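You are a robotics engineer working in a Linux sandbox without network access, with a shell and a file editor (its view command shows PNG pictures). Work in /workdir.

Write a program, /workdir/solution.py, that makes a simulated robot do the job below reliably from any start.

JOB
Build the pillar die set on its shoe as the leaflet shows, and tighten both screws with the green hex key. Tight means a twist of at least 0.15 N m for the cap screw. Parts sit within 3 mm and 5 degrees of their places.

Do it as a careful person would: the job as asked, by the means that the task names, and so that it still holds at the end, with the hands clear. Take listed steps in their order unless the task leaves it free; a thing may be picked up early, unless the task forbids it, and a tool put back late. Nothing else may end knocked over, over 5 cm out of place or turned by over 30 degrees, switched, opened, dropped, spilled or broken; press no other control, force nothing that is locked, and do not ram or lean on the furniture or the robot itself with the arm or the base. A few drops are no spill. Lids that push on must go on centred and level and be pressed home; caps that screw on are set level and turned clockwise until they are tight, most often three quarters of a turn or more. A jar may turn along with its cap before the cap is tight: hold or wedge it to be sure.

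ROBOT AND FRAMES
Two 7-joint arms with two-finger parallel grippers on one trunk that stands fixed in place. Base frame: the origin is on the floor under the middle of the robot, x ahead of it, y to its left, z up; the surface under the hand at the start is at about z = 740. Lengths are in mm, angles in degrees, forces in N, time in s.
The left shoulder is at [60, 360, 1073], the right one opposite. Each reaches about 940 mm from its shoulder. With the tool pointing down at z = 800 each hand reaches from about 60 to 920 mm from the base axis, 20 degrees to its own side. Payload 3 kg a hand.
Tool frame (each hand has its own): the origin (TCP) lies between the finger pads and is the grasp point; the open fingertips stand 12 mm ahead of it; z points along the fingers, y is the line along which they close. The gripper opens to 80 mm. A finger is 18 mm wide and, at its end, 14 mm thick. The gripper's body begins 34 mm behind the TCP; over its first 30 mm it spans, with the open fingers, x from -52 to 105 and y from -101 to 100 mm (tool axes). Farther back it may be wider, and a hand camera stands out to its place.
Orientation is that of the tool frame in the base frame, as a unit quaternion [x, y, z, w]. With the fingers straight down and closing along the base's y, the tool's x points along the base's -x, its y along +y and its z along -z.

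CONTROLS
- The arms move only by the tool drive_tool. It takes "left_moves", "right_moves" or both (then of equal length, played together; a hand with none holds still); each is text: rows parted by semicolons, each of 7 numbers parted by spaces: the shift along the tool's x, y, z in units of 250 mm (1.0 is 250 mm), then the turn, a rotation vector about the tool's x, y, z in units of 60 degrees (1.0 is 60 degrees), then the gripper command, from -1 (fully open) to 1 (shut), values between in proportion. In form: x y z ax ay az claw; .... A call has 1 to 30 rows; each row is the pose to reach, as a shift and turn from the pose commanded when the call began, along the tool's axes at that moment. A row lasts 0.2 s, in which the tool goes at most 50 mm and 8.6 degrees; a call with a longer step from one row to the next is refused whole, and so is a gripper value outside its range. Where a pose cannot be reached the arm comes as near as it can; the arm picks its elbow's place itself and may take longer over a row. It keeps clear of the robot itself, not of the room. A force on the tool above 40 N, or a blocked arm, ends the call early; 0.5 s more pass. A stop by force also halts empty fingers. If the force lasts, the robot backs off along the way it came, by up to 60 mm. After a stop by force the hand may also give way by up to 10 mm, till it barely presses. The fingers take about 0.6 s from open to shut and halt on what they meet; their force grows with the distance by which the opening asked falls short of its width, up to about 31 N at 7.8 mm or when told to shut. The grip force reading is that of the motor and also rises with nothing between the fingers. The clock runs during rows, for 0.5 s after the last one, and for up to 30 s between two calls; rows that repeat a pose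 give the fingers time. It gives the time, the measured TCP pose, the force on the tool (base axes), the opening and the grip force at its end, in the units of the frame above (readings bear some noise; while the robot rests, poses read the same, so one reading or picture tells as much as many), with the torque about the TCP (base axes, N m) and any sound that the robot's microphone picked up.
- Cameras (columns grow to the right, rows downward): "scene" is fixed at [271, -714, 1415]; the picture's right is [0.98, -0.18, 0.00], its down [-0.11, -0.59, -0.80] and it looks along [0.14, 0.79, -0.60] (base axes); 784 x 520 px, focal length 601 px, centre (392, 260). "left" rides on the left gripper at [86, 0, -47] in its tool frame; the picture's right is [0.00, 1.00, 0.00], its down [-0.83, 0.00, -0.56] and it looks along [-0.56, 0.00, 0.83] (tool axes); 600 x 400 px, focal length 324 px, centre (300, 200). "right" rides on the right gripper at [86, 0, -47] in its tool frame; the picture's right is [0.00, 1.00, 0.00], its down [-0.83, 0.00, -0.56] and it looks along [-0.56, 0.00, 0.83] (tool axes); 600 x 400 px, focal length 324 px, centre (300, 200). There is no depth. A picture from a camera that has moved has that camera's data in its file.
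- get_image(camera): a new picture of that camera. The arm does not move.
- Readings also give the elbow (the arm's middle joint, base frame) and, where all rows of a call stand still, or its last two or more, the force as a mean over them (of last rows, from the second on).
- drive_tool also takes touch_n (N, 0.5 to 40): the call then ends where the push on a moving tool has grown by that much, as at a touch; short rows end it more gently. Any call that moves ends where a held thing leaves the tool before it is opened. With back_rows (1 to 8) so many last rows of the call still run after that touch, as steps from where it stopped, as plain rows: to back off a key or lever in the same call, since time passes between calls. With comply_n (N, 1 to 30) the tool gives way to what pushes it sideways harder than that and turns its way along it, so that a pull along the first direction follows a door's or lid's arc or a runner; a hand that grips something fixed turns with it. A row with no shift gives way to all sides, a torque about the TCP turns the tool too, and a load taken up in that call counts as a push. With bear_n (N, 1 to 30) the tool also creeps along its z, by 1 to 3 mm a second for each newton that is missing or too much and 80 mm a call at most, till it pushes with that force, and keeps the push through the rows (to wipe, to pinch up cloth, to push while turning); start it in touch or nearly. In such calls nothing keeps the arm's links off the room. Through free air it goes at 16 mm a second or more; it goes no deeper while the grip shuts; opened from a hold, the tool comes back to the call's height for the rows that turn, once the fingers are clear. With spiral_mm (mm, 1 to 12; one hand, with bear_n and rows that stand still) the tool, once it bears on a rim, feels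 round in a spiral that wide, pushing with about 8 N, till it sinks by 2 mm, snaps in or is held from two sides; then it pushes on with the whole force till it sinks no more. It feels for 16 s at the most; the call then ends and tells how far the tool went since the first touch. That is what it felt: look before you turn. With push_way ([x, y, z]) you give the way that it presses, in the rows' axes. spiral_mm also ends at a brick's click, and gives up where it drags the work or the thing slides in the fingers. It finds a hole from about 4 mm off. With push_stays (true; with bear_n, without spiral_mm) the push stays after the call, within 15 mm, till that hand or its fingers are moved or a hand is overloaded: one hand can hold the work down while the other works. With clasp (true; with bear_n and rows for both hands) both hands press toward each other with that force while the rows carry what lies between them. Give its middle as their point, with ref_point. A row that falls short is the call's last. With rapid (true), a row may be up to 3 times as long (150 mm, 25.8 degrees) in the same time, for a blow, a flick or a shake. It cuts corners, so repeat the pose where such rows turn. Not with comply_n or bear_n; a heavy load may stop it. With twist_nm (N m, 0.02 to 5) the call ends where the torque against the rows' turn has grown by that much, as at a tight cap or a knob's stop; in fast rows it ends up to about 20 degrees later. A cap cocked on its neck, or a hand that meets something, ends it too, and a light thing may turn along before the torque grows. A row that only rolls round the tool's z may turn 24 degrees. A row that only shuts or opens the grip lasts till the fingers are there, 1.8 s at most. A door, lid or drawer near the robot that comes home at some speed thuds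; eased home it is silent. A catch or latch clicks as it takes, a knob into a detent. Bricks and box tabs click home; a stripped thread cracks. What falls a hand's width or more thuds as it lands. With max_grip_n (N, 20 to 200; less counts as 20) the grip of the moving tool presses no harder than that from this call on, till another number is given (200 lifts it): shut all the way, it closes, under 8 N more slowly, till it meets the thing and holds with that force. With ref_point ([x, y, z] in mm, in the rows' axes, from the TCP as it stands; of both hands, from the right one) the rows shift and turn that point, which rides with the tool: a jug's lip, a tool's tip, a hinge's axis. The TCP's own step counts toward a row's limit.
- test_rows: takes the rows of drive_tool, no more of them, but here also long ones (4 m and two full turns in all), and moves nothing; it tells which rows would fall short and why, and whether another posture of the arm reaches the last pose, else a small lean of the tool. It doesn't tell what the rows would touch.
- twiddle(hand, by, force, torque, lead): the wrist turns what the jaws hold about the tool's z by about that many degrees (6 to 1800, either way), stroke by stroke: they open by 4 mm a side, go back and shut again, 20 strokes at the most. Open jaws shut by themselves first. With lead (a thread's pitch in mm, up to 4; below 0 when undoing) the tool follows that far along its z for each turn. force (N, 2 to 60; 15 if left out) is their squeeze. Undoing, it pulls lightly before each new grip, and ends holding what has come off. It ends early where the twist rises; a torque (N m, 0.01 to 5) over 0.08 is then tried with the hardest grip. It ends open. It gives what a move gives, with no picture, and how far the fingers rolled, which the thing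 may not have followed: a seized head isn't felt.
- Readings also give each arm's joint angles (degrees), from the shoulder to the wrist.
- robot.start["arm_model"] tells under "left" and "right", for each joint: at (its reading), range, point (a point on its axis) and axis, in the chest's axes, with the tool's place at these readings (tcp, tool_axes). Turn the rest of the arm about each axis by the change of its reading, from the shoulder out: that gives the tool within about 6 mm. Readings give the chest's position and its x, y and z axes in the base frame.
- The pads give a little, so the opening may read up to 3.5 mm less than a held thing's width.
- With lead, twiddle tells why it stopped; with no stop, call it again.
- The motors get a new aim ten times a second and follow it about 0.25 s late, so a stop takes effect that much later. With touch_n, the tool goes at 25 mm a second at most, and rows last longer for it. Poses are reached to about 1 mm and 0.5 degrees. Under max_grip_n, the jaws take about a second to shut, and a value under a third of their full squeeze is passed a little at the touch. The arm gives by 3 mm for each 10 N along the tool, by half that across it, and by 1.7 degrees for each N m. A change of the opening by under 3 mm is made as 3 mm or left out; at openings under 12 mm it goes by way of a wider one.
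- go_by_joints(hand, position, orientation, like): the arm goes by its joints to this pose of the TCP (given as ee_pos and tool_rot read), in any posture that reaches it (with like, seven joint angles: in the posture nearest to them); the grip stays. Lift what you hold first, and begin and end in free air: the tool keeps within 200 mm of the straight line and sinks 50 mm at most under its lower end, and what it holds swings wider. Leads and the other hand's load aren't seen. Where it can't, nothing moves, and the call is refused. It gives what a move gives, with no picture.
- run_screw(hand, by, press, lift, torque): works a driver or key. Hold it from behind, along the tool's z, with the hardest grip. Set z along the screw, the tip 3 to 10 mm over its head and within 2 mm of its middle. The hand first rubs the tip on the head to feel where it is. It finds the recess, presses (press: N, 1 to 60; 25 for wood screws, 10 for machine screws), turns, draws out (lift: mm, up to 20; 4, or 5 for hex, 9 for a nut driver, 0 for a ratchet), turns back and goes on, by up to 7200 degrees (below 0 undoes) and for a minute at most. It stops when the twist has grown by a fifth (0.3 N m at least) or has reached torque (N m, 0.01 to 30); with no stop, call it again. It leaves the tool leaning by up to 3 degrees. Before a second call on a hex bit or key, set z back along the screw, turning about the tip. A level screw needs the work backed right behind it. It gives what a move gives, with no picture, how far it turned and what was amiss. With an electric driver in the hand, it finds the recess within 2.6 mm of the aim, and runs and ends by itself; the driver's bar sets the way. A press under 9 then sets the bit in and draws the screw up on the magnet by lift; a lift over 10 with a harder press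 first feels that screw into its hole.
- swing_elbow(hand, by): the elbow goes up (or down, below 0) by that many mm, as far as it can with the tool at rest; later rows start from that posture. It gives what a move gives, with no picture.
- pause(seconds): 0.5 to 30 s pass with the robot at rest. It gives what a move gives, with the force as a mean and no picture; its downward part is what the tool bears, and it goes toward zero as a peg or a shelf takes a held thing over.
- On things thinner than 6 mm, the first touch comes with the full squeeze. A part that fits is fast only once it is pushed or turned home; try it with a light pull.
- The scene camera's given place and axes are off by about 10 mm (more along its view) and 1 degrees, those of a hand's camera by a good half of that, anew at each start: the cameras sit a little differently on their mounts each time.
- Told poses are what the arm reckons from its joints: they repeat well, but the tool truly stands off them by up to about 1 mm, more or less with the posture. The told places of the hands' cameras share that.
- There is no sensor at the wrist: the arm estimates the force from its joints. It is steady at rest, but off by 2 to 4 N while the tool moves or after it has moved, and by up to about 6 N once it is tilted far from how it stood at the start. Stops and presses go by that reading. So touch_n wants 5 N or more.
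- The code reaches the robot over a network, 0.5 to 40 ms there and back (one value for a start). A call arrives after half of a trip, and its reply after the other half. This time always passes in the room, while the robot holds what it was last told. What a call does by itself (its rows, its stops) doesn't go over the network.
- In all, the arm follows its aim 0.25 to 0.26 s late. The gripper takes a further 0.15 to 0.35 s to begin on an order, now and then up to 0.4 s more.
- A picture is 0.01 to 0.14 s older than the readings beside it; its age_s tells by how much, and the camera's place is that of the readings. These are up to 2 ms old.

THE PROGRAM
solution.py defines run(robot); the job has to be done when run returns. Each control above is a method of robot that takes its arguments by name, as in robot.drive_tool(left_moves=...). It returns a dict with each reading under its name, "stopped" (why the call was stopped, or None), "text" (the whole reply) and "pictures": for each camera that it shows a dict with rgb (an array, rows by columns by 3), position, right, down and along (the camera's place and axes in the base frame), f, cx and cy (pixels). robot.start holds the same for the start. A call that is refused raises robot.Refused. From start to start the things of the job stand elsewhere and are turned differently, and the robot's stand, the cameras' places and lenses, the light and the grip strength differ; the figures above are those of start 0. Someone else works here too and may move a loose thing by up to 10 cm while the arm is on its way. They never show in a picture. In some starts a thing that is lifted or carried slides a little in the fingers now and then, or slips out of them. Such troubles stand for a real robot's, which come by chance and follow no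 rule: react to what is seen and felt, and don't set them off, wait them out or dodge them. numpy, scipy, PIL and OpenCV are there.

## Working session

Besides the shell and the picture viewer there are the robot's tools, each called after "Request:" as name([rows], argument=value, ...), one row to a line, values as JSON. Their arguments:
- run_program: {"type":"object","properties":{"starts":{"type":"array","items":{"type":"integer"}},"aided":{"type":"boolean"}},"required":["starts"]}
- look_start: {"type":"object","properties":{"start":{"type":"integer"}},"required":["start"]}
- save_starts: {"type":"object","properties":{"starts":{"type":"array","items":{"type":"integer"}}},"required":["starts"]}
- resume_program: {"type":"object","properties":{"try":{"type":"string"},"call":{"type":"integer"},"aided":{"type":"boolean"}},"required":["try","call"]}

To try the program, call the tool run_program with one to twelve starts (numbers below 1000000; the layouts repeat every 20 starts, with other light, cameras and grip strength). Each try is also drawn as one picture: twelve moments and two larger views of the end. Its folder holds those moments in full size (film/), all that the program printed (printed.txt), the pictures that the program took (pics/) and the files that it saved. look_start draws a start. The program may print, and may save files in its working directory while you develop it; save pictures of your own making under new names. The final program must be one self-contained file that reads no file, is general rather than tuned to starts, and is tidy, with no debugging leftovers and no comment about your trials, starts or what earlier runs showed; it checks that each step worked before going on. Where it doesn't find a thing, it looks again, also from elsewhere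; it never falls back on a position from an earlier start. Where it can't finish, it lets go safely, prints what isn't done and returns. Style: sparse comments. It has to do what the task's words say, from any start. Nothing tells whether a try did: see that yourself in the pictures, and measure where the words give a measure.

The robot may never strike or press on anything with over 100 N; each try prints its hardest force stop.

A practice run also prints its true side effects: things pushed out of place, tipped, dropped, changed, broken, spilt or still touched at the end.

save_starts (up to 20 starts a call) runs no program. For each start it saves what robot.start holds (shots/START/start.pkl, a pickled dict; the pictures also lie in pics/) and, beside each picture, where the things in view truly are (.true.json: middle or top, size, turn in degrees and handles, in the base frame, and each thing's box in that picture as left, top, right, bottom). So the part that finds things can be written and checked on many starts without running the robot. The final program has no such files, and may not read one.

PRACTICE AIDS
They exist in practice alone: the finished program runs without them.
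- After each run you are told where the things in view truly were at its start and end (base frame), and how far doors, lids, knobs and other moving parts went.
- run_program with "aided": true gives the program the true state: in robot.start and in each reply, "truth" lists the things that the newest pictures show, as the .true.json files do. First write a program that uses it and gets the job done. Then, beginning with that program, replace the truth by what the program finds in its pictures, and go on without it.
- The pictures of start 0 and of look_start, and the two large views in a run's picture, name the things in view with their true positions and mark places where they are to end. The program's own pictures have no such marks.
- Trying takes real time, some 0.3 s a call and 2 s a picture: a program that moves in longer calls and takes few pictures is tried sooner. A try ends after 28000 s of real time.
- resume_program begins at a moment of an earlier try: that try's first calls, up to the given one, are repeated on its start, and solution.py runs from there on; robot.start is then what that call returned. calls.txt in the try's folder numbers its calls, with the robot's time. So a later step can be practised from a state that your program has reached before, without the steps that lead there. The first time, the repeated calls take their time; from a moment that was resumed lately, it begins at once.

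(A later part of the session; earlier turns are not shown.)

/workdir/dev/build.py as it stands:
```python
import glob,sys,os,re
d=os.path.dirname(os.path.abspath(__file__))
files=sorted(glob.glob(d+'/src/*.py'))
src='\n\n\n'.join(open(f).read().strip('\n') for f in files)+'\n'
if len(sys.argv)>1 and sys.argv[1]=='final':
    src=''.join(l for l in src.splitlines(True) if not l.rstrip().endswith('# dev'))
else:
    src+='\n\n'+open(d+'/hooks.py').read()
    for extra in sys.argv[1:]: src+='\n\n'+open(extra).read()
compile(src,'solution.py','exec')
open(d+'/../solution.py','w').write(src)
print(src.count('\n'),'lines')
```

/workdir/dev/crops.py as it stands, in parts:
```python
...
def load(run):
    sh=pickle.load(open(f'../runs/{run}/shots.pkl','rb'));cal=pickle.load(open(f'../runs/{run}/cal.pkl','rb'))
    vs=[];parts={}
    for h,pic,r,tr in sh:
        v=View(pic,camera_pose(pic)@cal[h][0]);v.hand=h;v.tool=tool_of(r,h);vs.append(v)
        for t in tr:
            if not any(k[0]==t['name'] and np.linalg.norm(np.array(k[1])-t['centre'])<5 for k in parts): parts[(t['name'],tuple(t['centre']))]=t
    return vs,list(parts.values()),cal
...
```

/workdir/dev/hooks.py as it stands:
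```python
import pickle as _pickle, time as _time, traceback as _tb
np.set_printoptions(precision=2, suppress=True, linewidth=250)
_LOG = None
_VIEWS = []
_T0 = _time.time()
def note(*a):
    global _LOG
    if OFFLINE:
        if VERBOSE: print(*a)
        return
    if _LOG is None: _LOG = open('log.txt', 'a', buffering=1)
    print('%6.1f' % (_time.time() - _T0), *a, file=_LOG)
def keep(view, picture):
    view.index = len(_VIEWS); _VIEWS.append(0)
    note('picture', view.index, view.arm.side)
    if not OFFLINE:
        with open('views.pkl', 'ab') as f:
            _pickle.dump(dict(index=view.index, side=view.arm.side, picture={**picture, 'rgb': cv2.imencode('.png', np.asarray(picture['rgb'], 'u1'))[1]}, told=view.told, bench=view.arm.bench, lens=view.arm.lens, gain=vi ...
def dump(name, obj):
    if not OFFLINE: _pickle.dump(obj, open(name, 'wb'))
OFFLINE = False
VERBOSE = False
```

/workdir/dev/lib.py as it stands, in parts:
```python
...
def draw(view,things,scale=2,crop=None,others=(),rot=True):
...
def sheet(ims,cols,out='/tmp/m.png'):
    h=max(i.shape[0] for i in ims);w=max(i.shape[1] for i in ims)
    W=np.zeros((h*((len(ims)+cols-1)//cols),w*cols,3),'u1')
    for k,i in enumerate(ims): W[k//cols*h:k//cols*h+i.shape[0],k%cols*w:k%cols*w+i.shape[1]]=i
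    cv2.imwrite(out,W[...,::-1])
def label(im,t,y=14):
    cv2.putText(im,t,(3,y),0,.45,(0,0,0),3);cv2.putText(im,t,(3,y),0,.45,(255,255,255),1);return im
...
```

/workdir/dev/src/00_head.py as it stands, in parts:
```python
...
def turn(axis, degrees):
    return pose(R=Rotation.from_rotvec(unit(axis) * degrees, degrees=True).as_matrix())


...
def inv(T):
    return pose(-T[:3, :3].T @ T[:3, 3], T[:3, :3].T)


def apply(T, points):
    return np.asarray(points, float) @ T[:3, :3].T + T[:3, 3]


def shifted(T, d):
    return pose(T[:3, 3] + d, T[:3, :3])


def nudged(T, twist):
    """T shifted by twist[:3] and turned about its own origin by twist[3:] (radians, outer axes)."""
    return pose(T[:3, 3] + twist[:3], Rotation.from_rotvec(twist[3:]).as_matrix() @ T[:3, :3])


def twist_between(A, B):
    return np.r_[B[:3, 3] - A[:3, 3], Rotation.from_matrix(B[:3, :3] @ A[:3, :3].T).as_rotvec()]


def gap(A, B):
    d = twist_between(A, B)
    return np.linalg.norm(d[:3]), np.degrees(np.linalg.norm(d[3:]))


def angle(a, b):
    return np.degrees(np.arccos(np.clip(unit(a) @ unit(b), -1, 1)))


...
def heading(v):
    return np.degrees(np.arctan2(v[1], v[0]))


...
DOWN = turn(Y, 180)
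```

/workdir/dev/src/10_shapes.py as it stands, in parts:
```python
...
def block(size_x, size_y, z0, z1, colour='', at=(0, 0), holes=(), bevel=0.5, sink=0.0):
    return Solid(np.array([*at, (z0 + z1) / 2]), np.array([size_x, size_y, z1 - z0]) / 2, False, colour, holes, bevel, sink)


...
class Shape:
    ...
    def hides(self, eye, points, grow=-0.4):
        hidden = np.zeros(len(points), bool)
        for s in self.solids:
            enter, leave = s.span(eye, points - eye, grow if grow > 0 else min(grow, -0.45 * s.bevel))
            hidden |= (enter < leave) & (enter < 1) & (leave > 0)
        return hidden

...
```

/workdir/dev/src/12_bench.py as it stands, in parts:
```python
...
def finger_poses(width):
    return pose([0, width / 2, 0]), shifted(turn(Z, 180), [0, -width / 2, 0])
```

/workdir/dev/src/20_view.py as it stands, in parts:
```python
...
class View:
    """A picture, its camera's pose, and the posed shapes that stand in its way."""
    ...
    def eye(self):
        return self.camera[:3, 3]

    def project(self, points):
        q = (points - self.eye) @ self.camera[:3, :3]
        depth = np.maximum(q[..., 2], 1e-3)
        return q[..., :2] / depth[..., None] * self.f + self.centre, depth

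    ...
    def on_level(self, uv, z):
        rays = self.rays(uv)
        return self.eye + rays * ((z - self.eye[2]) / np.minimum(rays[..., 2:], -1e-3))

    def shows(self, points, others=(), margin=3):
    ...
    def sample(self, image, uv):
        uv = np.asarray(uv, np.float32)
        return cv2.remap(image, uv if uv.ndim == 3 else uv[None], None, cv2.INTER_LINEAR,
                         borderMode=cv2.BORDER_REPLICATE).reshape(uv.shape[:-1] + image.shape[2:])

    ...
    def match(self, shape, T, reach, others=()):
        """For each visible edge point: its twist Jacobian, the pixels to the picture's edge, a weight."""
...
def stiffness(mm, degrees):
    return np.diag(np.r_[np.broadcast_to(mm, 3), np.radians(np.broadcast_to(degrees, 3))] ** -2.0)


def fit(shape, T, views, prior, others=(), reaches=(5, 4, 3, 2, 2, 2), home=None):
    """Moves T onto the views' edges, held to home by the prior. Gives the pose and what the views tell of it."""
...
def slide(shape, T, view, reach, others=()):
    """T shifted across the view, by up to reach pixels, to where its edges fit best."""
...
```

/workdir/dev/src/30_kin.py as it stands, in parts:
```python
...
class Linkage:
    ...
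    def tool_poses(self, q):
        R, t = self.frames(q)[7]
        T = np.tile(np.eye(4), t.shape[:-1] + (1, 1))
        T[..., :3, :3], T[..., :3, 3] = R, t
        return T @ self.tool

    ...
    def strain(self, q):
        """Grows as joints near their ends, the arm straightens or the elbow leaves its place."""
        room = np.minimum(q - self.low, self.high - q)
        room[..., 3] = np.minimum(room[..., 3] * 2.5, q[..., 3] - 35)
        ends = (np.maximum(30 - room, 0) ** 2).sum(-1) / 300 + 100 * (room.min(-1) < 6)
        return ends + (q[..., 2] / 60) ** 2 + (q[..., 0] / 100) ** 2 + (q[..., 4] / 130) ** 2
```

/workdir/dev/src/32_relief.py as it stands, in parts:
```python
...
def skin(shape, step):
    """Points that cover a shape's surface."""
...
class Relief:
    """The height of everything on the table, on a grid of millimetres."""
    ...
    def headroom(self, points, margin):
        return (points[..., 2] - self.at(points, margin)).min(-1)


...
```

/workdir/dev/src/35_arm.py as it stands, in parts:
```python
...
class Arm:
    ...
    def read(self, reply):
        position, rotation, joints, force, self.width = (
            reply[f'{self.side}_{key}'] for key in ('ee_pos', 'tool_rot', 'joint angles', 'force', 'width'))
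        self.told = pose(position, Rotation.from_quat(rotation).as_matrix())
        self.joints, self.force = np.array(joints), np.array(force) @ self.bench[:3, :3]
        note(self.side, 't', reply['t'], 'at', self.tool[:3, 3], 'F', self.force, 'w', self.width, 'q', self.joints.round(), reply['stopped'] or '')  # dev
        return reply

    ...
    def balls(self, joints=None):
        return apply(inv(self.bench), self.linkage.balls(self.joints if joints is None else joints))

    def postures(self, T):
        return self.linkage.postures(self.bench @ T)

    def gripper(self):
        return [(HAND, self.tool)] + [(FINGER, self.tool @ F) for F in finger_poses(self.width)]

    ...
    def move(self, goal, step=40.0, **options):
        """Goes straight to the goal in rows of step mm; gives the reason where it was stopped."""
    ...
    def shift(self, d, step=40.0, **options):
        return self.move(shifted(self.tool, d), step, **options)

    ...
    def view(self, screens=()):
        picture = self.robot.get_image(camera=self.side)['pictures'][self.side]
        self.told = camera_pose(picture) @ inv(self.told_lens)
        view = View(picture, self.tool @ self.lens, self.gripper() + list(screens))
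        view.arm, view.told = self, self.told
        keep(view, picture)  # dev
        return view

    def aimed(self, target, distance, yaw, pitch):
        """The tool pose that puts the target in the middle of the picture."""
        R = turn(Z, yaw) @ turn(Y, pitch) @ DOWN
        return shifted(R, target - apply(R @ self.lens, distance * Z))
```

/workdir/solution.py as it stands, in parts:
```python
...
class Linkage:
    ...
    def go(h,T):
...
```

```bash
cd /workdir/dev; cat > src/40_cell.py <<'E'
# ---------------------------------------------------------------- both arms in the room

class Trouble(Exception):
    pass


def raised(T, level):
    return shifted(T, max(level - T[2, 3], 0) * Z)


def nearest(postures, joints, within=70):
    distance = np.linalg.norm(postures - joints, axis=1)
    return postures[distance.argmin()] if len(postures) and distance.min() < within else None


def between(a, b):
    return np.linspace(a, b, int(np.abs(a - b).max() / 2.5) + 2)


class Cell:
    """Moves the arms clear of each other and of what is on the table."""

    def __init__(self, robot):
        self.robot = robot
        self.arms = Arm(robot, 'left'), Arm(robot, 'right')
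        self.ground = Relief([(Shape(block(2000, 2000, TABLE, 130), step=500), np.eye(4))])
        self.relief = self.ground

    def other(self, arm):
        return self.arms[arm is self.arms[0]]

    def spacing(self, arm, joints):
        other = self.other(arm)
        apart = np.linalg.norm(arm.balls(joints)[..., None, :] - other.balls(), axis=-1)
        return (apart - arm.linkage.ball_radius[:, None] - other.linkage.ball_radius).min((-1, -2))

    def links_clear(self, arm, joints):
        links = np.flatnonzero((arm.linkage.ball_link >= 4) & (arm.linkage.ball_link <= 6))
        return self.relief.headroom(arm.balls(joints)[..., links, :] - np.outer(arm.linkage.ball_radius[links], 0.8 * Z), 30) > 0

    def posture(self, arm, T, beside=False):
        """The easiest joint angles for that pose and their cost; beside keeps off the other arm as it stands."""
        q = arm.postures(T)
        cost = arm.linkage.strain(q) + np.abs(q - arm.joints).max(1, initial=0) / 150
        q, cost = q[np.argsort(cost)[:16]], np.sort(cost)[:16]
        if len(q):
            cost = np.where(self.links_clear(arm, q), cost, np.inf)
            if beside:
                cost = np.where(self.spacing(arm, q) > 20, cost, np.inf)
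        return (q[cost.argmin()], cost.min()) if len(q) and cost.min() < 100 else (None, np.inf)

    def path_clear(self, arm, path):
        points = np.vstack([HAND_SKIN[::5]] + [apply(F, FINGER.corners) for F in finger_poses(arm.width)]
                           + ([apply(arm.load.in_hand, arm.load.kind.skin[::3])] if arm.load else []))
        tools = inv(arm.bench) @ arm.linkage.tool_poses(path)
        points = points @ tools[:, :3, :3].transpose(0, 2, 1) + tools[:, None, :3, 3]
        return self.relief.headroom(points, 20).min() > 18 and self.links_clear(arm, path).all()

    def route(self, arm, goal, joints):
        for level in (-np.inf, *range(80, 440, 25)):
            start, end = raised(arm.tool, level), raised(goal, level)
            first, last = nearest(arm.postures(start), arm.joints), nearest(arm.postures(end), joints)
            if first is not None and last is not None and self.path_clear(arm, between(first, last)):
                whole = np.vstack([between(arm.joints, first), between(first, last), between(last, joints)])
                return start, end, last, self.spacing(arm, whole).min()

    def travel(self, arm, goal, joints=None, down=True):
        """Takes the tool through free air to above the goal, and down to it."""
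        joints = self.posture(arm, goal)[0] if joints is None else joints
        route = self.route(arm, goal, joints) if joints is not None else None
        if route is None:
            raise Trouble(f'the {arm.side} arm has no way there')
        start, end, last, spacing = route
        note('travel', arm.side, goal[:3, 3], 'level', start[2, 3].round(), end[2, 3].round(), 'spacing', spacing.round(), joints.round())  # dev
        if spacing < 10:
            self.park(self.other(arm))
        arm.parked = False
        stopped = gap(arm.tool, start)[0] > 2 and arm.move(start)
        for last_try in (False, True):
            try:
                stopped = stopped or arm.go(end, last)
                break
            except self.robot.Refused as refusal:
                note('refused', refusal)  # dev
                if last_try or self.other(arm).parked:
                    raise Trouble(f'the {arm.side} arm has no way there') from refusal
                self.park(self.other(arm))
        if stopped or down and gap(arm.tool, goal)[0] > 2 and arm.move(goal, 30):
            arm.shift(40 * Z)
            raise Trouble(f'the {arm.side} arm was stopped on its way')

    def park(self, arm):
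        if not arm.parked:
            arm.parked = True
            self.travel(arm, inv(arm.bench) @ shifted(DOWN, [400, 560 * arm.sign, 1080]))
            arm.parked = True

    def vantages(self, arm, points, distance, earlier=(), things=(), beside=False, pitches=(-20, 0, 16, 32)):
        """Poses from which the arm's camera sees the points, unlike the earlier views; the best first."""
        target, options = points.mean(0), []
        for yaw, pitch in itertools.product(range(-180, 180, 20), pitches):
            T = arm.aimed(target, distance, yaw, pitch)
            camera = T @ arm.lens
            if self.relief.headroom(apply(T, np.vstack([HAND_SKIN[::5], [[0, -54, 12], [0, 54, 12]]])), 20) < 20:
                continue
            joints, cost = self.posture(arm, T, beside)
            if joints is not None:
                hidden = np.zeros(len(points), bool)
                for shape, place in things:
                    hidden |= shape.hides(apply(inv(place), camera[:3, 3]), apply(inv(place), points))
                cost += 12 * hidden.mean() + 0.3 * (pitch < 0)
                cost += sum(4 * np.exp(-(angle(v.eye - target, camera[:3, 3] - target) / 28) ** 2)
                            + 2 * np.exp(-(gap(v.camera, camera)[1] / 55) ** 2) for v in earlier)
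                options.append((cost, T, joints))
        return sorted(options, key=lambda option: option[0])

    def look(self, arm, points, distance, earlier=(), things=(), beside=False, **options):
        for _, T, joints in self.vantages(arm, points, distance, earlier, things, beside, **options)[:6]:
            route = self.route(arm, T, joints)
            if route is None or beside and route[3] < 10:
                continue
            try:
                self.travel(arm, T, joints)
            except Trouble:
                continue
            return arm.view(self.other(arm).gripper() + self.carried(self.other(arm)))

    @staticmethod
    def carried(arm):
        return []
E
cat > src/42_board.py <<'E'
# ---------------------------------------------------------------- finding the board, calibrating the cameras

def support(shape, T, views, others=()):
    """The share of a posed shape's edges that the views show."""
    matches = [v.match(shape, T, 2, others) for v in views]
    return sum(weight @ np.exp(-miss ** 2) for _, miss, weight in matches) / max(sum(len(m[1]) for m in matches), 10)


def board_in(view):
    """The board's pose in a view from high above, or None."""
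    cell, n = 4, 150
    x, y = np.mgrid[-n:n + 1, -n:n + 1] * cell
    points = np.stack([x, y, 0 * x], -1) + view.on_level(view.centre, 0)
    rgb = np.log(view.sample(view.rgb, view.project(points)[0]) + 8)
    seen = view.shows(points.reshape(-1, 3)).reshape(x.shape)
    blue = rgb[..., 2] - rgb[..., 0]
    blue = np.clip(blue - np.mean(np.percentile(blue[seen], [15, 92])), -0.3, 0.3).astype(np.float32) * seen
    guesses = []
    for yaw in range(-90, 90, 3):
        local = np.abs(apply(turn(Z, -yaw), np.stack([x, y, 0 * x], -1)[55:-55, 55:-55])[..., :2]) - BOARD_HALF
        inside, around = local.max(-1) < 0, np.abs(local.max(-1) - 20) < 20
        response = cv2.filter2D(blue, -1, (inside / inside.sum() - around / around.sum()).astype(np.float32))
        guesses.append((response.max(), yaw, points.reshape(-1, 3)[response.argmax()]))
    _, yaw, middle = max(guesses, key=lambda guess: guess[0])
    fits = [fit_landmark(view, shifted(turn(Z, yaw + flip), middle))[0] for flip in (0, 180)]
    best = max(fits, key=lambda T: support(LANDMARK, T, [view]))
    note('board', yaw, middle, best[:3, 3], [support(LANDMARK, T, [view]) for T in fits])  # dev
    if support(LANDMARK, best, [view]) > 0.3:
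        return shifted(turn(Z, heading(best[:3, 0])), best[:3, 3] * [1, 1, 0])


def fit_landmark(view, T):
    return fit(LANDMARK, slide(LANDMARK, T, view, 24), [view], stiffness(20, 3), reaches=(10, 8, 6, 5, 4, 3, 3, 2, 2))


def find_board(cell):
    for arm, x, y in zip(itertools.cycle(cell.arms), (540, 540, 680, 680, 480, 480), (20, -80, 200, -250, 300, -350)):
        cell.park(cell.other(arm))
        view = cell.look(arm, np.array([[x, y, 0.0]]), 520, pitches=(24, 32))
        board = board_in(view) if view else None
        if board is not None:
            for each in cell.arms:
                each.bench = each.bench @ board
            return
    raise Trouble('the board was not found')


def calibrate(arm, views):
    """Finds where the arm's camera truly sits and where the board lies, and corrects the views."""
    fits = [(v, *fit_landmark(v, np.eye(4))) for v in views]
    fits = [(v.told, inv(v.camera) @ T, H) for v, T, H in fits if support(LANDMARK, T, [v]) > 0.3]
    if len(fits) < 3:
        return False
    weights = [np.linalg.cholesky(np.linalg.inv(np.linalg.inv(H + 1e-9 * np.eye(6)) + np.linalg.inv(stiffness(0.3, 0.05)))).T
               for _, _, H in fits]

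    def unpack(x):
        return arm.lens @ nudged(np.eye(4), x[:6]), nudged(arm.bench, np.r_[x[6:9], 0, 0, x[9]])

    def misses(x):
        lens, bench = unpack(x)
        each = [W @ twist_between(np.eye(4), inv(bench) @ told @ lens @ seen) for (told, seen, _), W in zip(fits, weights)]
        return np.r_[np.ravel(each), (bench[2, 3] - TABLE_HEIGHT + TABLE) / 0.6]

    result = least_squares(misses, np.zeros(10), x_scale=[1, 1, 1, 0.01, 0.01, 0.01, 1, 1, 1, 0.01], loss='soft_l1', f_scale=2)
    arm.lens, arm.bench = unpack(result.x)
    note('calibrated', arm.side, len(fits), 'of', len(views), result.x * [1, 1, 1, 57.3, 57.3, 57.3, 1, 1, 1, 57.3], 'bench', arm.bench[:3, 3], 'rms', np.sqrt(np.mean(result.fun ** 2)).round(2), 'sd', np.sqrt(np.diag(np.linalg.inv(result.jac.T @ result.jac)))[[0, 1, 2, 6, 7, 8]])  # dev
    for v in views:
        v.relocate()
    return True
E
python3 - <<'E'
p='src/20_view.py';s=open(p).read()
s=s.replace('''    def project(self, points):''','''    def relocate(self):
        """Follows a new calibration of the arm that took the picture."""
        change = inv(self.arm.bench) @ self.told @ self.arm.lens @ inv(self.camera)
        self.camera, self.screens = change @ self.camera, [(shape, change @ T) for shape, T in self.screens]

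    def project(self, points):''')
open(p,'w').write(s)
E
cat > t_survey.py <<'E'
def run(robot):
    cell = Cell(robot)
    try:
        find_board(cell)
        for arm in cell.arms:
            cell.park(cell.other(arm))
            views = []
            for _ in range(5):
                v = cell.look(arm, np.array([[-10.0, 0, 10]]), 300, views)
                if v: views.append(v)
                if len(views) == 3: calibrate(arm, views)
            side = []
            for x, y in ((-90, 140), (70, 150), (60, 280), (-90, 280)):
                v = cell.look(arm, np.array([[x, y * arm.sign, 10.0]]), 310, side, pitches=(0, 16, 32))
                if v: side.append(v)
            calibrate(arm, views + side)
        dump('cal.pkl', {a.side: (a.lens, a.bench) for a in cell.arms})
        arm = cell.arms[1]; side = []
        for _ in range(3):
            side.append(cell.look(arm, np.array([[RACK_X, KEY_Y, 70.0]]), 230, side, pitches=(-20, 0)))
    except Exception:
        note(_tb.format_exc()); print('FAILED')
E
python3 build.py t_survey.py
```

```text
856 lines
```

Request:
run_program(starts=[32,34])

```text
start 32: the program ran to its end; ended at 79 s after 46 calls; force stops 0; side effects: none; picture: runs/008_start32/film.png
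truly, at the start (base frame, mm): guide pillar middle [757.0, 222.0, 809.0], turned -90.0 degrees; dowel middle [757.0, 137.0, 775.0], turned -90.0 degrees; urethane spring middle [713.0, 165.0, 777.0], turned -53.0 degrees; guide bush middle [627.0, 229.0, 767.0], turned -117.0 degrees; guide pillar middle [757.0, 177.0, 809.0], turned -90.0 degrees; dowel middle [757.0, 103.0, 775.0], turned -90.0 degrees; urethane spring middle [561.0, 85.0, 777.0], turned -73.0 degrees; guide bush middle [623.0, 156.0, 767.0], turned -90.0 degrees; die plate middle [540.0, 262.0, 755.0], turned 171.0 degrees; die button middle [763.0, 69.0, 762.0], turned 12.0 degrees; stripper bridge middle [525.0, -3.0, 757.0], turned 41.0 degrees; blue top plate middle [747.0, -40.0, 759.0], turned -90.0 degrees; headed punch middle [619.0, 109.0, 774.0], turned 117.0 degrees; shank plate middle [646.0, -288.0, 771.0], turned 13.0 degrees; cap screw middle [564.0, -131.0, 757.0], turned 143.0 degrees; cap screw middle [504.0, -341.0, 745.0], turned 6.0 degrees
truly, at the end (base frame, mm): guide pillar middle [757.0, 222.0, 809.0], turned -90.0 degrees; dowel middle [757.0, 137.0, 775.0], turned -90.0 degrees; urethane spring middle [713.0, 165.0, 777.0], turned -53.0 degrees; guide bush middle [627.0, 229.0, 767.0], turned -117.0 degrees; guide pillar middle [757.0, 177.0, 809.0], turned -90.0 degrees; dowel middle [757.0, 103.0, 775.0], turned -90.0 degrees; urethane spring middle [561.0, 85.0, 777.0], turned -73.0 degrees; guide bush middle [623.0, 156.0, 767.0], turned -90.0 degrees; die plate middle [540.0, 262.0, 755.0], turned 171.0 degrees; die button middle [763.0, 69.0, 762.0], turned 12.0 degrees; stripper bridge middle [525.0, -3.0, 757.0], turned 41.0 degrees; blue top plate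 middle [747.0, -40.0, 759.0], turned -90.0 degrees; headed punch middle [619.0, 109.0, 774.0], turned 117.0 degrees; shank plate middle [646.0, -288.0, 771.0], turned 13.0 degrees; cap screw middle [564.0, -131.0, 757.0], turned 143.0 degrees; cap screw middle [504.0, -341.0, 745.0], turned 6.0 degrees

start 34: the program ran to its end; ended at 79 s after 46 calls; force stops 0; side effects: none; picture: runs/008_start34/film.png
truly, at the start (base frame, mm): guide pillar middle [557.0, 322.0, 809.0], turned -90.0 degrees; dowel middle [557.0, 237.0, 775.0], turned -90.0 degrees; urethane spring middle [515.0, 262.0, 777.0], turned -95.0 degrees; guide bush middle [308.0, 382.0, 754.0], turned 21.0 degrees; guide pillar middle [557.0, 277.0, 809.0], turned -90.0 degrees; dowel middle [557.0, 203.0, 775.0], turned -90.0 degrees; urethane spring middle [453.0, 188.0, 777.0], turned 114.0 degrees; guide bush middle [472.0, 311.0, 767.0], turned -101.0 degrees; die plate middle [323.0, 267.0, 758.0], turned -56.0 degrees; die button middle [338.0, 143.0, 762.0], turned 50.0 degrees; stripper bridge middle [330.0, -21.0, 761.0], turned -108.0 degrees; blue top plate middle [547.0, 60.0, 759.0], turned -90.0 degrees; headed punch middle [499.0, 214.0, 774.0], turned -72.0 degrees; shank plate middle [493.0, -124.0, 771.0], turned 9.0 degrees; cap screw middle [352.0, -171.0, 757.0], turned 125.0 degrees; cap screw middle [493.0, -71.0, 757.0], turned 64.0 degrees
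truly, at the end (base frame, mm): guide pillar middle [557.0, 322.0, 809.0], turned -90.0 degrees; dowel middle [557.0, 237.0, 775.0], turned -90.0 degrees; urethane spring middle [515.0, 262.0, 777.0], turned -95.0 degrees; guide bush middle [308.0, 382.0, 754.0], turned 21.0 degrees; guide pillar middle [557.0, 277.0, 809.0], turned -90.0 degrees; dowel middle [557.0, 203.0, 775.0], turned -90.0 degrees; urethane spring middle [453.0, 188.0, 777.0], turned 114.0 degrees; guide bush middle [472.0, 311.0, 767.0], turned -101.0 degrees; die plate middle [323.0, 267.0, 758.0], turned -56.0 degrees; die button middle [338.0, 143.0, 762.0], turned 50.0 degrees; stripper bridge middle [330.0, -21.0, 761.0], turned -108.0 degrees; blue top plate middle [547.0, 60.0, 759.0], turned -90.0 degrees; headed punch middle [499.0, 214.0, 774.0], turned -72.0 degrees; shank plate middle [493.0, -124.0, 771.0], turned 9.0 degrees; cap screw middle [352.0, -171.0, 757.0], turned 125.0 degrees; cap screw middle [493.0, -71.0, 757.0], turned 64.0 degrees
```

```bash
cd /workdir; ls runs/008_start32; grep -v ' t [0-9]' runs/008_start32/log.txt | grep -v picture | cut -c1-220 | head -40;  grep -E 'board|calib|Trace|Error|refus' runs/008_start34/log.txt
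cat >> dev/lib.py <<'E'
class FakeArm:
    pass
def load_views(run,recal=True):
    d=_d+'/../runs/'+run;out=[];cal=pickle.load(open(d+'/cal.pkl','rb')) if recal and os.path.exists(d+'/cal.pkl') else None
    arms={}
    with open(d+'/views.pkl','rb') as f:
        while True:
            try: r=pickle.load(f)
            except EOFError: break
            pic=dict(r['picture']);pic['rgb']=cv2.imdecode(pic['rgb'],1)
            lens,bench=cal[r['side']][:2] if cal else (r['lens'],r['bench'])
            tool=inv(bench)@r['told']
            scr=[(HAND,tool)]+[(FINGER,tool@F) for F in finger_poses(r['width'])]
            ch=inv(bench)@r['bench']
            scr+=[(s,ch@T) for s,T in zip((HAND,FINGER,FINGER),r['screens'][3:6])]
            v=View(pic,tool@lens,scr);a=arms.setdefault(r['side'],FakeArm());a.side=r['side'];a.lens=lens;a.bench=bench;a.gain=r['gain']
            v.arm=a;v.told=r['told'];v.index=r['index'];v.tool=tool;out.append(v)
    return out
def truth_of(layout):
    T={}
    for f in glob.glob(_d+f'/../shots/{layout%20}/pics/*.true.json'):
        for t in json.load(open(f))['things']: T[(t['name'],tuple(t['centre']))]=t
    o=np.array(max((t for t in T.values() if t['name']=='guide pillar'),key=lambda t:t['centre'][1])['centre'])-[102,262,57]
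    return [(t['name'],np.array(t['centre'])-o,t['tilt'],t['yaw']) for t in T.values()]
E
cd dev; python3 - <<'E'
from lib import *
vs=load_views('008_start34')
sheet([label(cv2.resize(draw(v,[],1),None,fx=.66,fy=.66,interpolation=cv2.INTER_AREA),str(v.index)) for v in vs],4)
E
```

```text
cal.pkl
calls.txt
film
film.png
log.txt
pics
printed.txt
solution.py
views.pkl
   0.4 travel right [ 400. -560.  328.] level 291.0 328.0 spacing 266.0 [-19. -28. -10. 145.  -5.  63. -26.]
   2.8 travel left [509.96   7.32 432.92] level 327.0 433.0 spacing 354.0 [28. 11.  3. 86. 18. 97. 52.]
   7.4 board 0 [648.76 -36.56  -0.  ] [653.16 -42.27 -10.17] [np.float64(0.5298528687242429), np.float64(0.33249524729572694)]
   7.5 travel left [-31.99  -9.46 225.15] level 433.0 225.0 spacing 353.0 [27. 38.  8. 77.  8. 76. 52.]
  11.7 travel left [  2.94  81.27 210.22] level 225.0 210.0 spacing 354.0 [ 21.  29.   9.  95.  -5.  57. -68.]
  16.3 travel left [ 72.28   1.37 210.22] level 210.0 210.0 spacing 380.0 [  26.   51.    9.   57.   -7.   73. -146.]
  21.4 calibrated left 3 of 3 [ 0.76  5.97 -9.19  0.16  0.22 -0.1   1.67  3.8  -0.18 -0.08] bench [654.83 -38.47 751.82] rms 0.66 sd [0.77 0.45 0.57 0.2  0.22 0.6 ]
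  21.5 travel left [ 33.51 -68.81 199.74] level 210.0 200.0 spacing 324.0 [  20.   58.   32.   52.  -28.   76. -194.]
  24.8 travel left [-74.42  49.78 199.74] level 200.0 200.0 spacing 308.0 [ 26.  21.   8. 109.  -4.  51.  -4.]
  31.6 travel left [-114.34  156.08  224.33] level 200.0 224.0 spacing 374.0 [ 18.  13.  11. 114.  -6.  69.  -8.]
  34.2 travel left [134.46 208.43 208.03] level 224.0 208.0 spacing 422.0 [  11.   44.    5.   69.   -4.   67. -123.]
  40.1 travel left [ 41.63 365.04 208.03] level 208.0 208.0 spacing 545.0 [  8.  22.  -5. 106.   3.  52. -78.]
  44.3 travel left [-176.94  276.67  208.03] level 208.0 208.0 spacing 505.0 [ 17.  -9.  -0. 148.  -0.  42.  16.]
  49.0 calibrated left 3 of 9 [ 0.  0. -0.  0. -0.  0.  0. -0.  0. -0.] bench [654.83 -38.47 751.82] rms 0.66 sd [0.77 0.45 0.57 0.2  0.22 0.6 ]
  49.0 travel left [-253.4   599.07  328.18] level 208.0 328.0 spacing 488.0 [-19. -28. -10. 145.  -5.  63. -26.]
  52.4 travel right [-72.02 -53.88 211.38] level 328.0 211.0 spacing 439.0 [ 16.  14.  11. 118.  -3.  49. -11.]
  57.7 travel right [ 67.68 -26.77 211.38] level 211.0 211.0 spacing 436.0 [  18.   37.    8.   81.   -6.   62. -134.]
  64.6 travel right [-52.3   70.44 211.38] level 212.0 211.0 spacing 336.0 [40. 26. -4. 98.  2. 56. 94.]
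  73.8 calibrated right 3 of 3 [-11.89   4.97   1.46  -0.54   1.73  -1.44   0.61   3.99  -0.     1.76] bench [653.77 -38.29 752.  ] rms 0.88 sd [29.25  2.18  1.46  0.65  2.02  0.6 ]
  74.0 travel right [  14.99 -149.57  165.67] level 212.0 166.0 spacing 334.0 [   7.   26.    5.  106.   23.   50. -106.]
  82.4 travel right [ 59.25  56.33 208.15] level 166.0 208.0 spacing 397.0 [  15.   47.   23.   68.  -18.   69. -184.]
  86.4 travel right [   4.93 -141.05  216.37] level 208.0 216.0 spacing 395.0 [  11.   20.    6.  107.   -3.   53. -164.]
  90.1 travel right [  52.48 -243.31  216.37] level 217.0 216.0 spacing 510.0 [ 10.  25.  -3.  99.   2.  56. -76.]
  95.5 travel right [ -28.85 -246.54  216.37] level 216.0 216.0 spacing 526.0 [  2.  12.   6. 119.  -2.  49.  26.]
 100.8 travel right [-179.57 -311.48  216.37] level 216.0 216.0 spacing 508.0 [  2. -12.  -2. 149.  -1.  43. -21.]
 104.7 calibrated right 9 of 9 [ 5.61 -0.81  0.27 -0.08 -1.17  1.63  0.17 -0.11 -0.3  -2.  ] bench [653.94 -38.4  751.7 ] rms 2.31 sd [0.28 0.4  0.46 0.15 0.14 0.56]
 104.7 travel right [  54.92 -276.32  211.06] level 217.0 211.0 spacing 526.0 [  4.  24.  -0. 102.   0.  54. -16.]
 108.6 travel right [ 137.95 -295.61  211.06] level 211.0 211.0 spacing 557.0 [  -2.   39.    5.   77.   -4.   64. -136.]
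 113.1 travel right [  96.07 -213.15  211.06] level 211.0 211.0 spacing 553.0 [ 9. 32.  0. 89. -0. 59. 89.]
  10.9 board 0 [452.23  52.42   0.  ] [451.33  53.96   0.89] [np.float64(0.7754435776305326), np.float64(0.4376250525966445)]
  26.7 calibrated left 3 of 3 [-3.97  1.29  2.72 -0.25  0.95 -0.09  3.42  4.7   0.1   0.29] bench [454.75  58.66 752.1 ] rms 1.21 sd [0.43 0.5  0.48 0.31 0.24 0.47]
  57.1 calibrated left 9 of 9 [ 0.66 -0.1   0.49 -0.05 -0.17  0.13 -0.3  -0.09 -0.67 -0.15] bench [454.45  58.57 751.43] rms 1.91 sd [0.36 0.36 0.38 0.2  0.17 0.42]
  81.9 calibrated right 3 of 3 [ -82.36  257.2   185.6     0.35   85.84 -126.34  -22.19    0.88   -0.01  152.59] bench [429.14  54.84 751.99] rms 12.2 sd [36.96 16.86 11.39  0.66  3.26  0.6 ]
 112.9 calibrated right 3 of 9 [  89.14  253.23  171.66   -0.64  -80.55  119.06   25.58    5.44    0.   -143.76] bench [454.72  60.28 752.  ] rms 0.49 sd [28.1  15.83 10.53  1.65  2.46  0.6 ]
```

View /tmp/m.png

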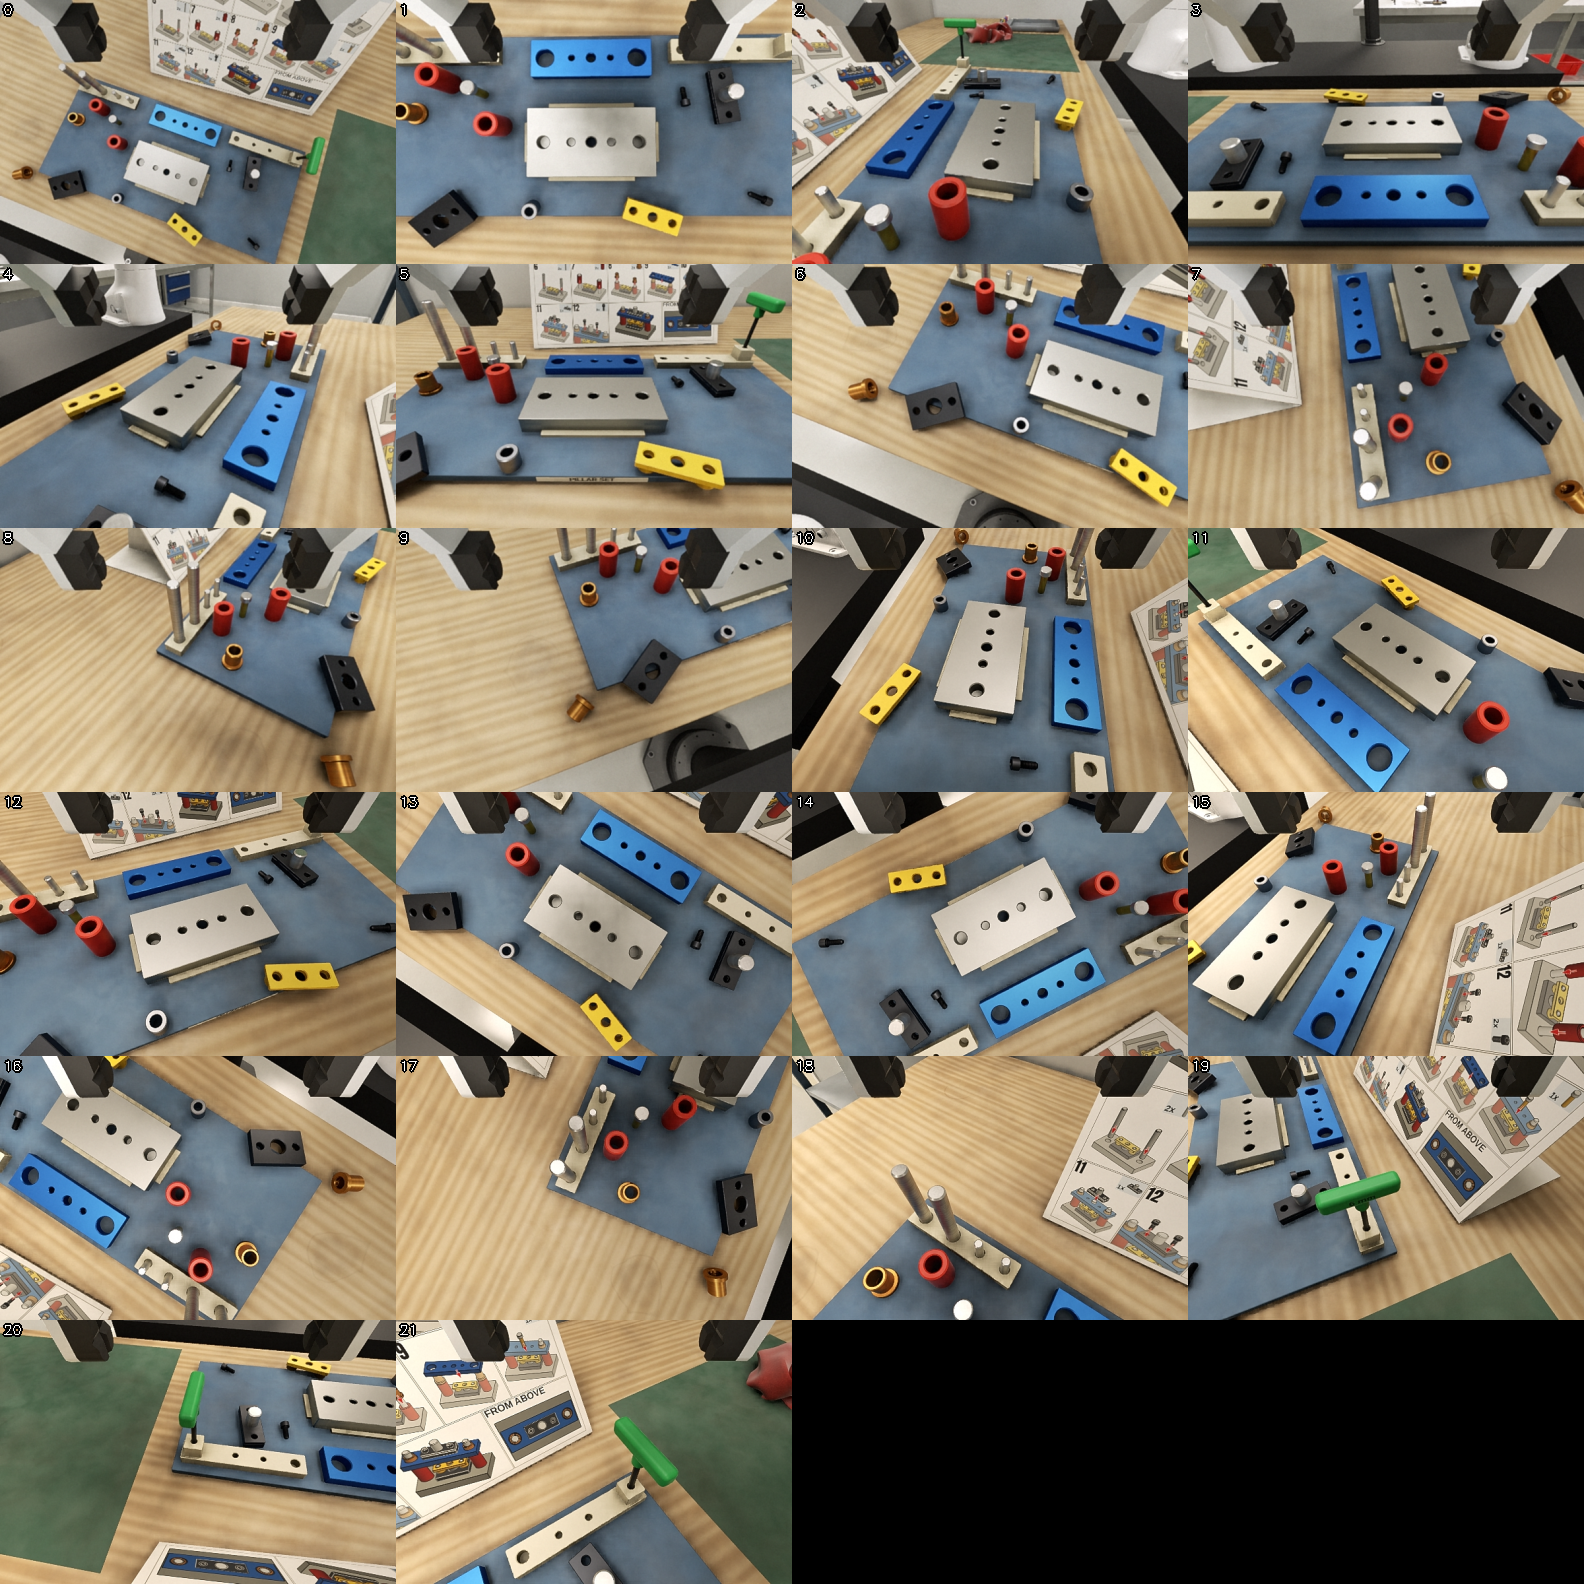

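```bash
cd /workdir/dev; python3 - <<'E'
from lib import *
ims=[]
for run in('008_start32','008_start34'):
    vs=load_views(run,False)
    for v in vs[1:19]:
        T,H=fit_landmark(v,np.eye(4))
        print(run,v.index,v.arm.side,'%.2f %.2f'%(support(LANDMARK,np.eye(4),[v]),support(LANDMARK,T,[v])),twist_between(np.eye(4),T)*[1,1,1,57.3,57.3,57.3])
        if run[-1]=='2' and v.index<7: ims.append(draw(v,[(LANDMARK,T)],.9))
sheet(ims,3)
E
```

```text
008_start32 1 left 0.07 0.65 [  0.65   1.27 -10.65  -0.13  -0.04  -0.22]
008_start32 2 left 0.13 0.71 [ -0.66   3.34 -10.61  -0.18   0.04  -0.3 ]
008_start32 3 left 0.13 0.65 [  0.68   5.42 -10.56   0.17   0.21  -0.31]
008_start32 4 left 0.00 0.00 [0. 0. 0. 0. 0. 0.]
008_start32 5 left 0.00 0.00 [0. 0. 0. 0. 0. 0.]
008_start32 6 left 0.00 0.00 [0. 0. 0. 0. 0. 0.]
008_start32 7 left 0.00 0.00 [0. 0. 0. 0. 0. 0.]
008_start32 8 left 0.00 0.00 [0. 0. 0. 0. 0. 0.]
008_start32 9 left 0.00 0.00 [0. 0. 0. 0. 0. 0.]
008_start32 10 right 0.06 0.58 [-6.52  1.38 -3.67 -0.76 -0.22 -0.44]
008_start32 11 right 0.08 0.68 [ 6.47 -1.61 -2.51  0.3  -0.76 -0.4 ]
008_start32 12 right 0.13 0.70 [-0.29 11.15 -3.29  0.22  0.97 -0.34]
008_start32 13 right 0.48 0.63 [-0.04 -0.03  0.12  0.04 -0.6  -0.09]
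008_start32 14 right 0.52 0.79 [ 0.6  -0.6   0.23  0.05 -0.07  0.08]
008_start32 15 right 0.06 0.77 [-4.75  2.35  0.84  0.03 -0.15  0.07]
008_start32 16 right 0.09 0.62 [-5.93 -1.55 -0.29 -0.04  0.24  0.08]
008_start32 17 right 0.07 0.75 [-9.39 -1.48  0.33  0.03  0.28 -0.11]
008_start32 18 right 0.15 0.42 [-6.55  5.51 -1.3   0.4  -1.06 -0.97]
008_start34 1 left 0.25 0.71 [ 0.85  3.15  3.18 -0.93  0.29  0.17]
008_start34 2 left 0.22 0.63 [ 2.12  8.58 -0.49  0.27  0.39 -0.54]
008_start34 3 left 0.08 0.53 [ 6.34  5.46 -0.87  0.55 -0.07 -0.58]
008_start34 4 left 0.60 0.71 [ 0.26 -1.61  0.19 -0.03 -0.08  0.16]
008_start34 5 left 0.40 0.48 [-1.13 -0.02 -0.83 -0.23 -0.26  0.2 ]
008_start34 6 left 0.32 0.55 [-0.19  1.07 -1.6   0.28  0.08 -0.02]
008_start34 7 left 0.45 0.70 [ 0.86  0.3  -0.55  0.   -0.18  0.05]
008_start34 8 left 0.41 0.54 [-0.06 -0.77 -2.25  0.27  0.09 -0.14]
008_start34 9 left 0.28 0.45 [ 0.23  1.62 -1.57 -0.22 -0.1  -0.06]
008_start34 10 right 0.06 0.72 [10.6   3.07  8.96  0.22 -0.3  -0.16]
008_start34 11 right 0.09 0.51 [  2.74 -20.02   9.5    0.11   0.2   -0.12]
008_start34 12 right 0.16 0.60 [ 0.12 -0.62  8.88 -0.3  -0.11 -0.22]
008_start34 13 right 0.05 0.07 [13.23  3.47 21.6  -0.91 -0.49 -2.87]
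008_start34 14 right 0.04 0.12 [ 19.88  17.78 -15.     0.49  -5.34   0.41]
008_start34 15 right 0.07 0.21 [ -7.99 -22.37 -18.43  -1.32   1.15   0.28]
008_start34 16 right 0.06 0.09 [  0.97 -16.5    5.96   0.17   0.63   0.71]
008_start34 17 right 0.06 0.11 [ 9.66 -9.08  3.48 -3.13 -1.16 -1.7 ]
008_start34 18 right 0.09 0.14 [-11.43 -17.58 -18.15  -1.93  -1.29  -1.7 ]
```

View /tmp/m.png

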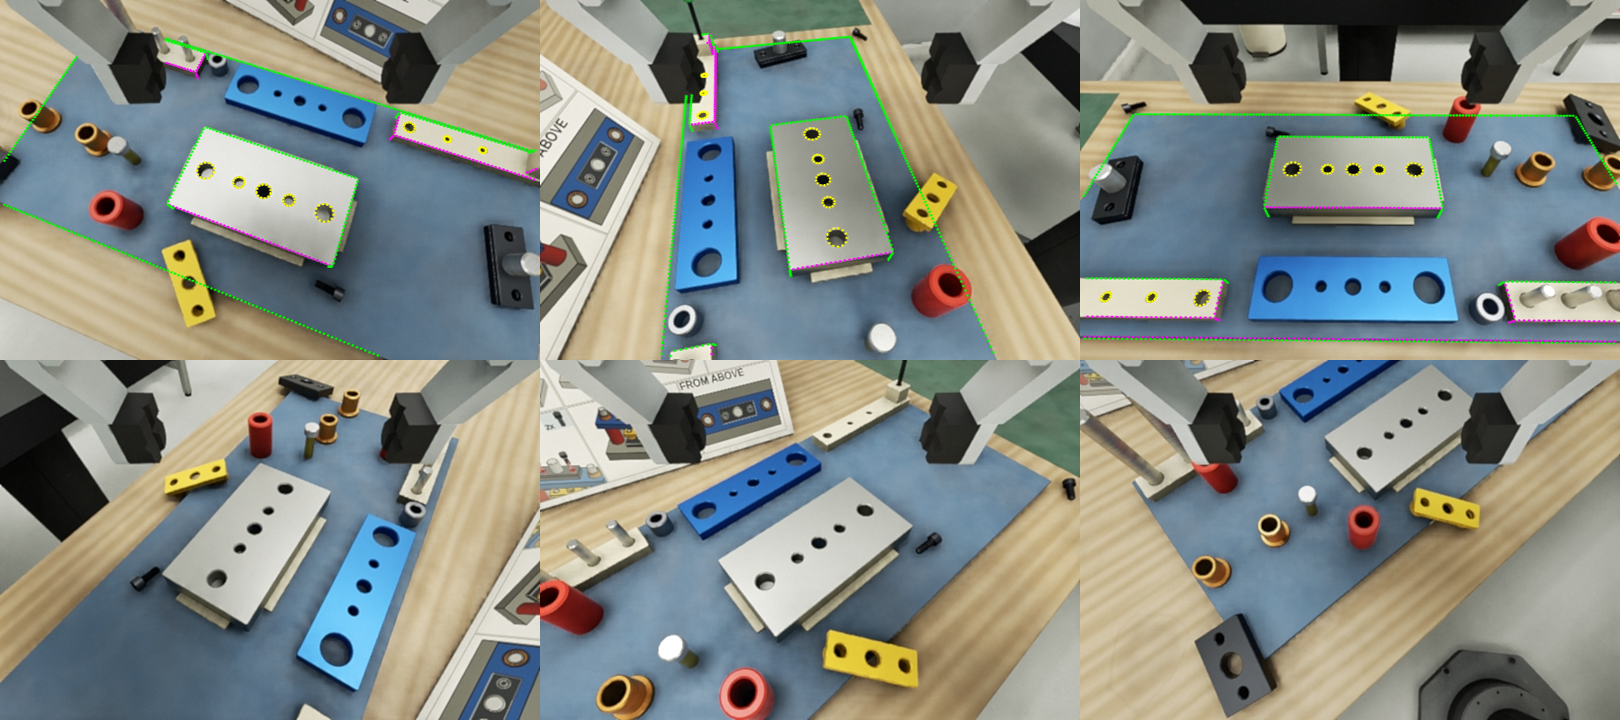

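```bash
cd /workdir/dev; python3 - <<'E'
p='src/35_arm.py';s=open(p).read()
s=s.replace("self.gripper() + list(screens))","self.gripper()[1:] + list(screens))")
open(p,'w').write(s)
p='lib.py';s=open(p).read()
s=s.replace("scr=[(HAND,tool)]+[(FINGER","scr=[(FINGER").replace("r['screens'][3:6]","r['screens'][-3:] if len(r['screens'])<7 else r['screens'][2:5]").replace("r['screens'][-3:] if","(r['screens'][-3:] if len(r['screens'])>3 else []) if")
open(p,'w').write(s)
p='src/42_board.py';s=open(p).read()
a=s.index('def fit_landmark');b=s.index('def find_board')
s=s[:a]+'''def fit_landmark(view, T):
    fits = (fit(LANDMARK, slide(LANDMARK, T, view, 30), [view], stiffness(20, 3), reaches=(10, 8, 6, 5, 4, 3, 3, 2, 2)),
            fit(LANDMARK, T, [view], stiffness(20, 3), reaches=(3, 3, 2, 2, 2)))
    return max(fits, key=lambda found: support(LANDMARK, found[0], [view]))


'''+s[b:]
s=s.replace("return arm.lens @ nudged(np.eye(4), x[:6])","return arm.told_lens @ nudged(np.eye(4), x[:6])")
s=s.replace("(bench[2, 3] - TABLE_HEIGHT + TABLE) / 0.6]","(bench[2, 3] - TABLE_HEIGHT + TABLE) / 0.4, x[:3] / 8, np.degrees(x[3:6])]")
s=s.replace("[v]) > 0.3]","[v]) > 0.4]")
open(p,'w').write(s)
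p='t_survey.py';s=open(p).read()
s=s.replace("""for _ in range(5):
                v = cell.look(arm, np.array([[-10.0, 0, 10]]), 300, views)""","""for pitch in (32, 0, 8, -8, 16):
                v = cell.look(arm, np.array([[-10.0, 0, 10]]), 290, views, pitches=(pitch,))""").replace("                if len(views) == 3: calibrate(arm, views)\n","").replace("            side = []\n            for x","            calibrate(arm, views)\n            side = []\n            for x")
s=s.replace("""        arm = cell.arms[1]; side = []
        for _ in range(3):
            side.append(cell.look(arm, np.array([[RACK_X, KEY_Y, 70.0]]), 230, side, pitches=(-20, 0)))
""","")
open(p,'w').write(s)
E
python3 - <<'E'
from lib import *
import lib
lib.VERBOSE=True
for run in('008_start32','008_start34'):
    vs=load_views(run,False);first={}
    raw=[]
    with open(f'../runs/{run}/views.pkl','rb') as f:
        for _ in vs: raw.append(pickle.load(f))
    for side,rng in(('left',range(1,10)),('right',range(10,19))):
        L=[vs[i] for i in rng];a=L[0].arm;a.lens=a.told_lens=raw[rng[0]]['lens'];a.bench=raw[rng[0]]['bench']
        for v in L:v.relocate()
        t=time.time();calibrate(a,L[:5]);calibrate(a,L);print(time.time()-t,[round(support(LANDMARK,np.eye(4),[v]),2) for v in L])
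E
```

```text
calibrated left 5 of 5 [ 0.58  6.   -9.2   0.17  0.22 -0.13  1.65  3.58 -0.14 -0.05] bench [654.81 -38.7  751.86] rms 5.35 sd [0.69 0.35 0.39 0.16 0.2  0.4 ]
calibrated left 9 of 9 [ 0.82  5.89 -9.24  0.16  0.19 -0.06  0.02  0.01  0.1  -0.08] bench [654.83 -38.68 751.95] rms 0.99 sd [0.29 0.29 0.36 0.14 0.13 0.38]
1.278743028640747 [np.float64(0.65), np.float64(0.66), np.float64(0.65), np.float64(0.66), np.float64(0.52), np.float64(0.53), np.float64(0.61), np.float64(0.45), np.float64(0.45)]
calibrated right 5 of 5 [-6.77  4.43  1.31 -0.6   0.7   0.05  0.79  3.56  0.02 -0.03] bench [653.95 -38.71 752.02] rms 0.78 sd [0.84 0.35 0.34 0.15 0.16 0.38]
calibrated right 9 of 9 [-6.08  4.26  1.47 -0.61  0.54  0.22 -0.06  0.22 -0.1  -0.24] bench [653.89 -38.5  751.92] rms 1.78 sd [0.27 0.31 0.33 0.14 0.13 0.38]
1.1963474750518799 [np.float64(0.52), np.float64(0.67), np.float64(0.63), np.float64(0.63), np.float64(0.71), np.float64(0.71), np.float64(0.65), np.float64(0.63), np.float64(0.43)]
calibrated left 5 of 5 [-3.78  1.2   2.6  -0.31  0.9   0.02  3.74  4.39  0.17  0.21] bench [455.07  58.35 752.17] rms 1.53 sd [0.38 0.35 0.39 0.19 0.2  0.34]
calibrated left 9 of 9 [-3.68  1.29  2.2  -0.33  0.87 -0.03 -0.17  0.29 -0.01 -0.01] bench [454.9   58.64 752.16] rms 1.74 sd [0.3  0.31 0.33 0.17 0.18 0.33]
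1.2004601955413818 [np.float64(0.51), np.float64(0.61), np.float64(0.46), np.float64(0.61), np.float64(0.4), np.float64(0.37), np.float64(0.67), np.float64(0.43), np.float64(0.31)]
calibrated right 5 of 5 [ 3.99 -2.71  9.09  0.16  0.35  0.02  4.19  4.52 -0.64  0.04] bench [455.52  58.48 751.36] rms 1.8 sd [0.56 0.34 0.43 0.19 0.18 0.44]
calibrated right 9 of 9 [ 3.66 -2.77  9.3   0.15  0.38 -0.04 -0.03  0.09 -0.11  0.03] bench [455.5   58.57 751.25] rms 0.91 sd [0.23 0.25 0.36 0.14 0.12 0.37]
1.3068516254425049 [np.float64(0.61), np.float64(0.62), np.float64(0.54), np.float64(0.75), np.float64(0.68), np.float64(0.66), np.float64(0.64), np.float64(0.51), np.float64(0.63)]
```

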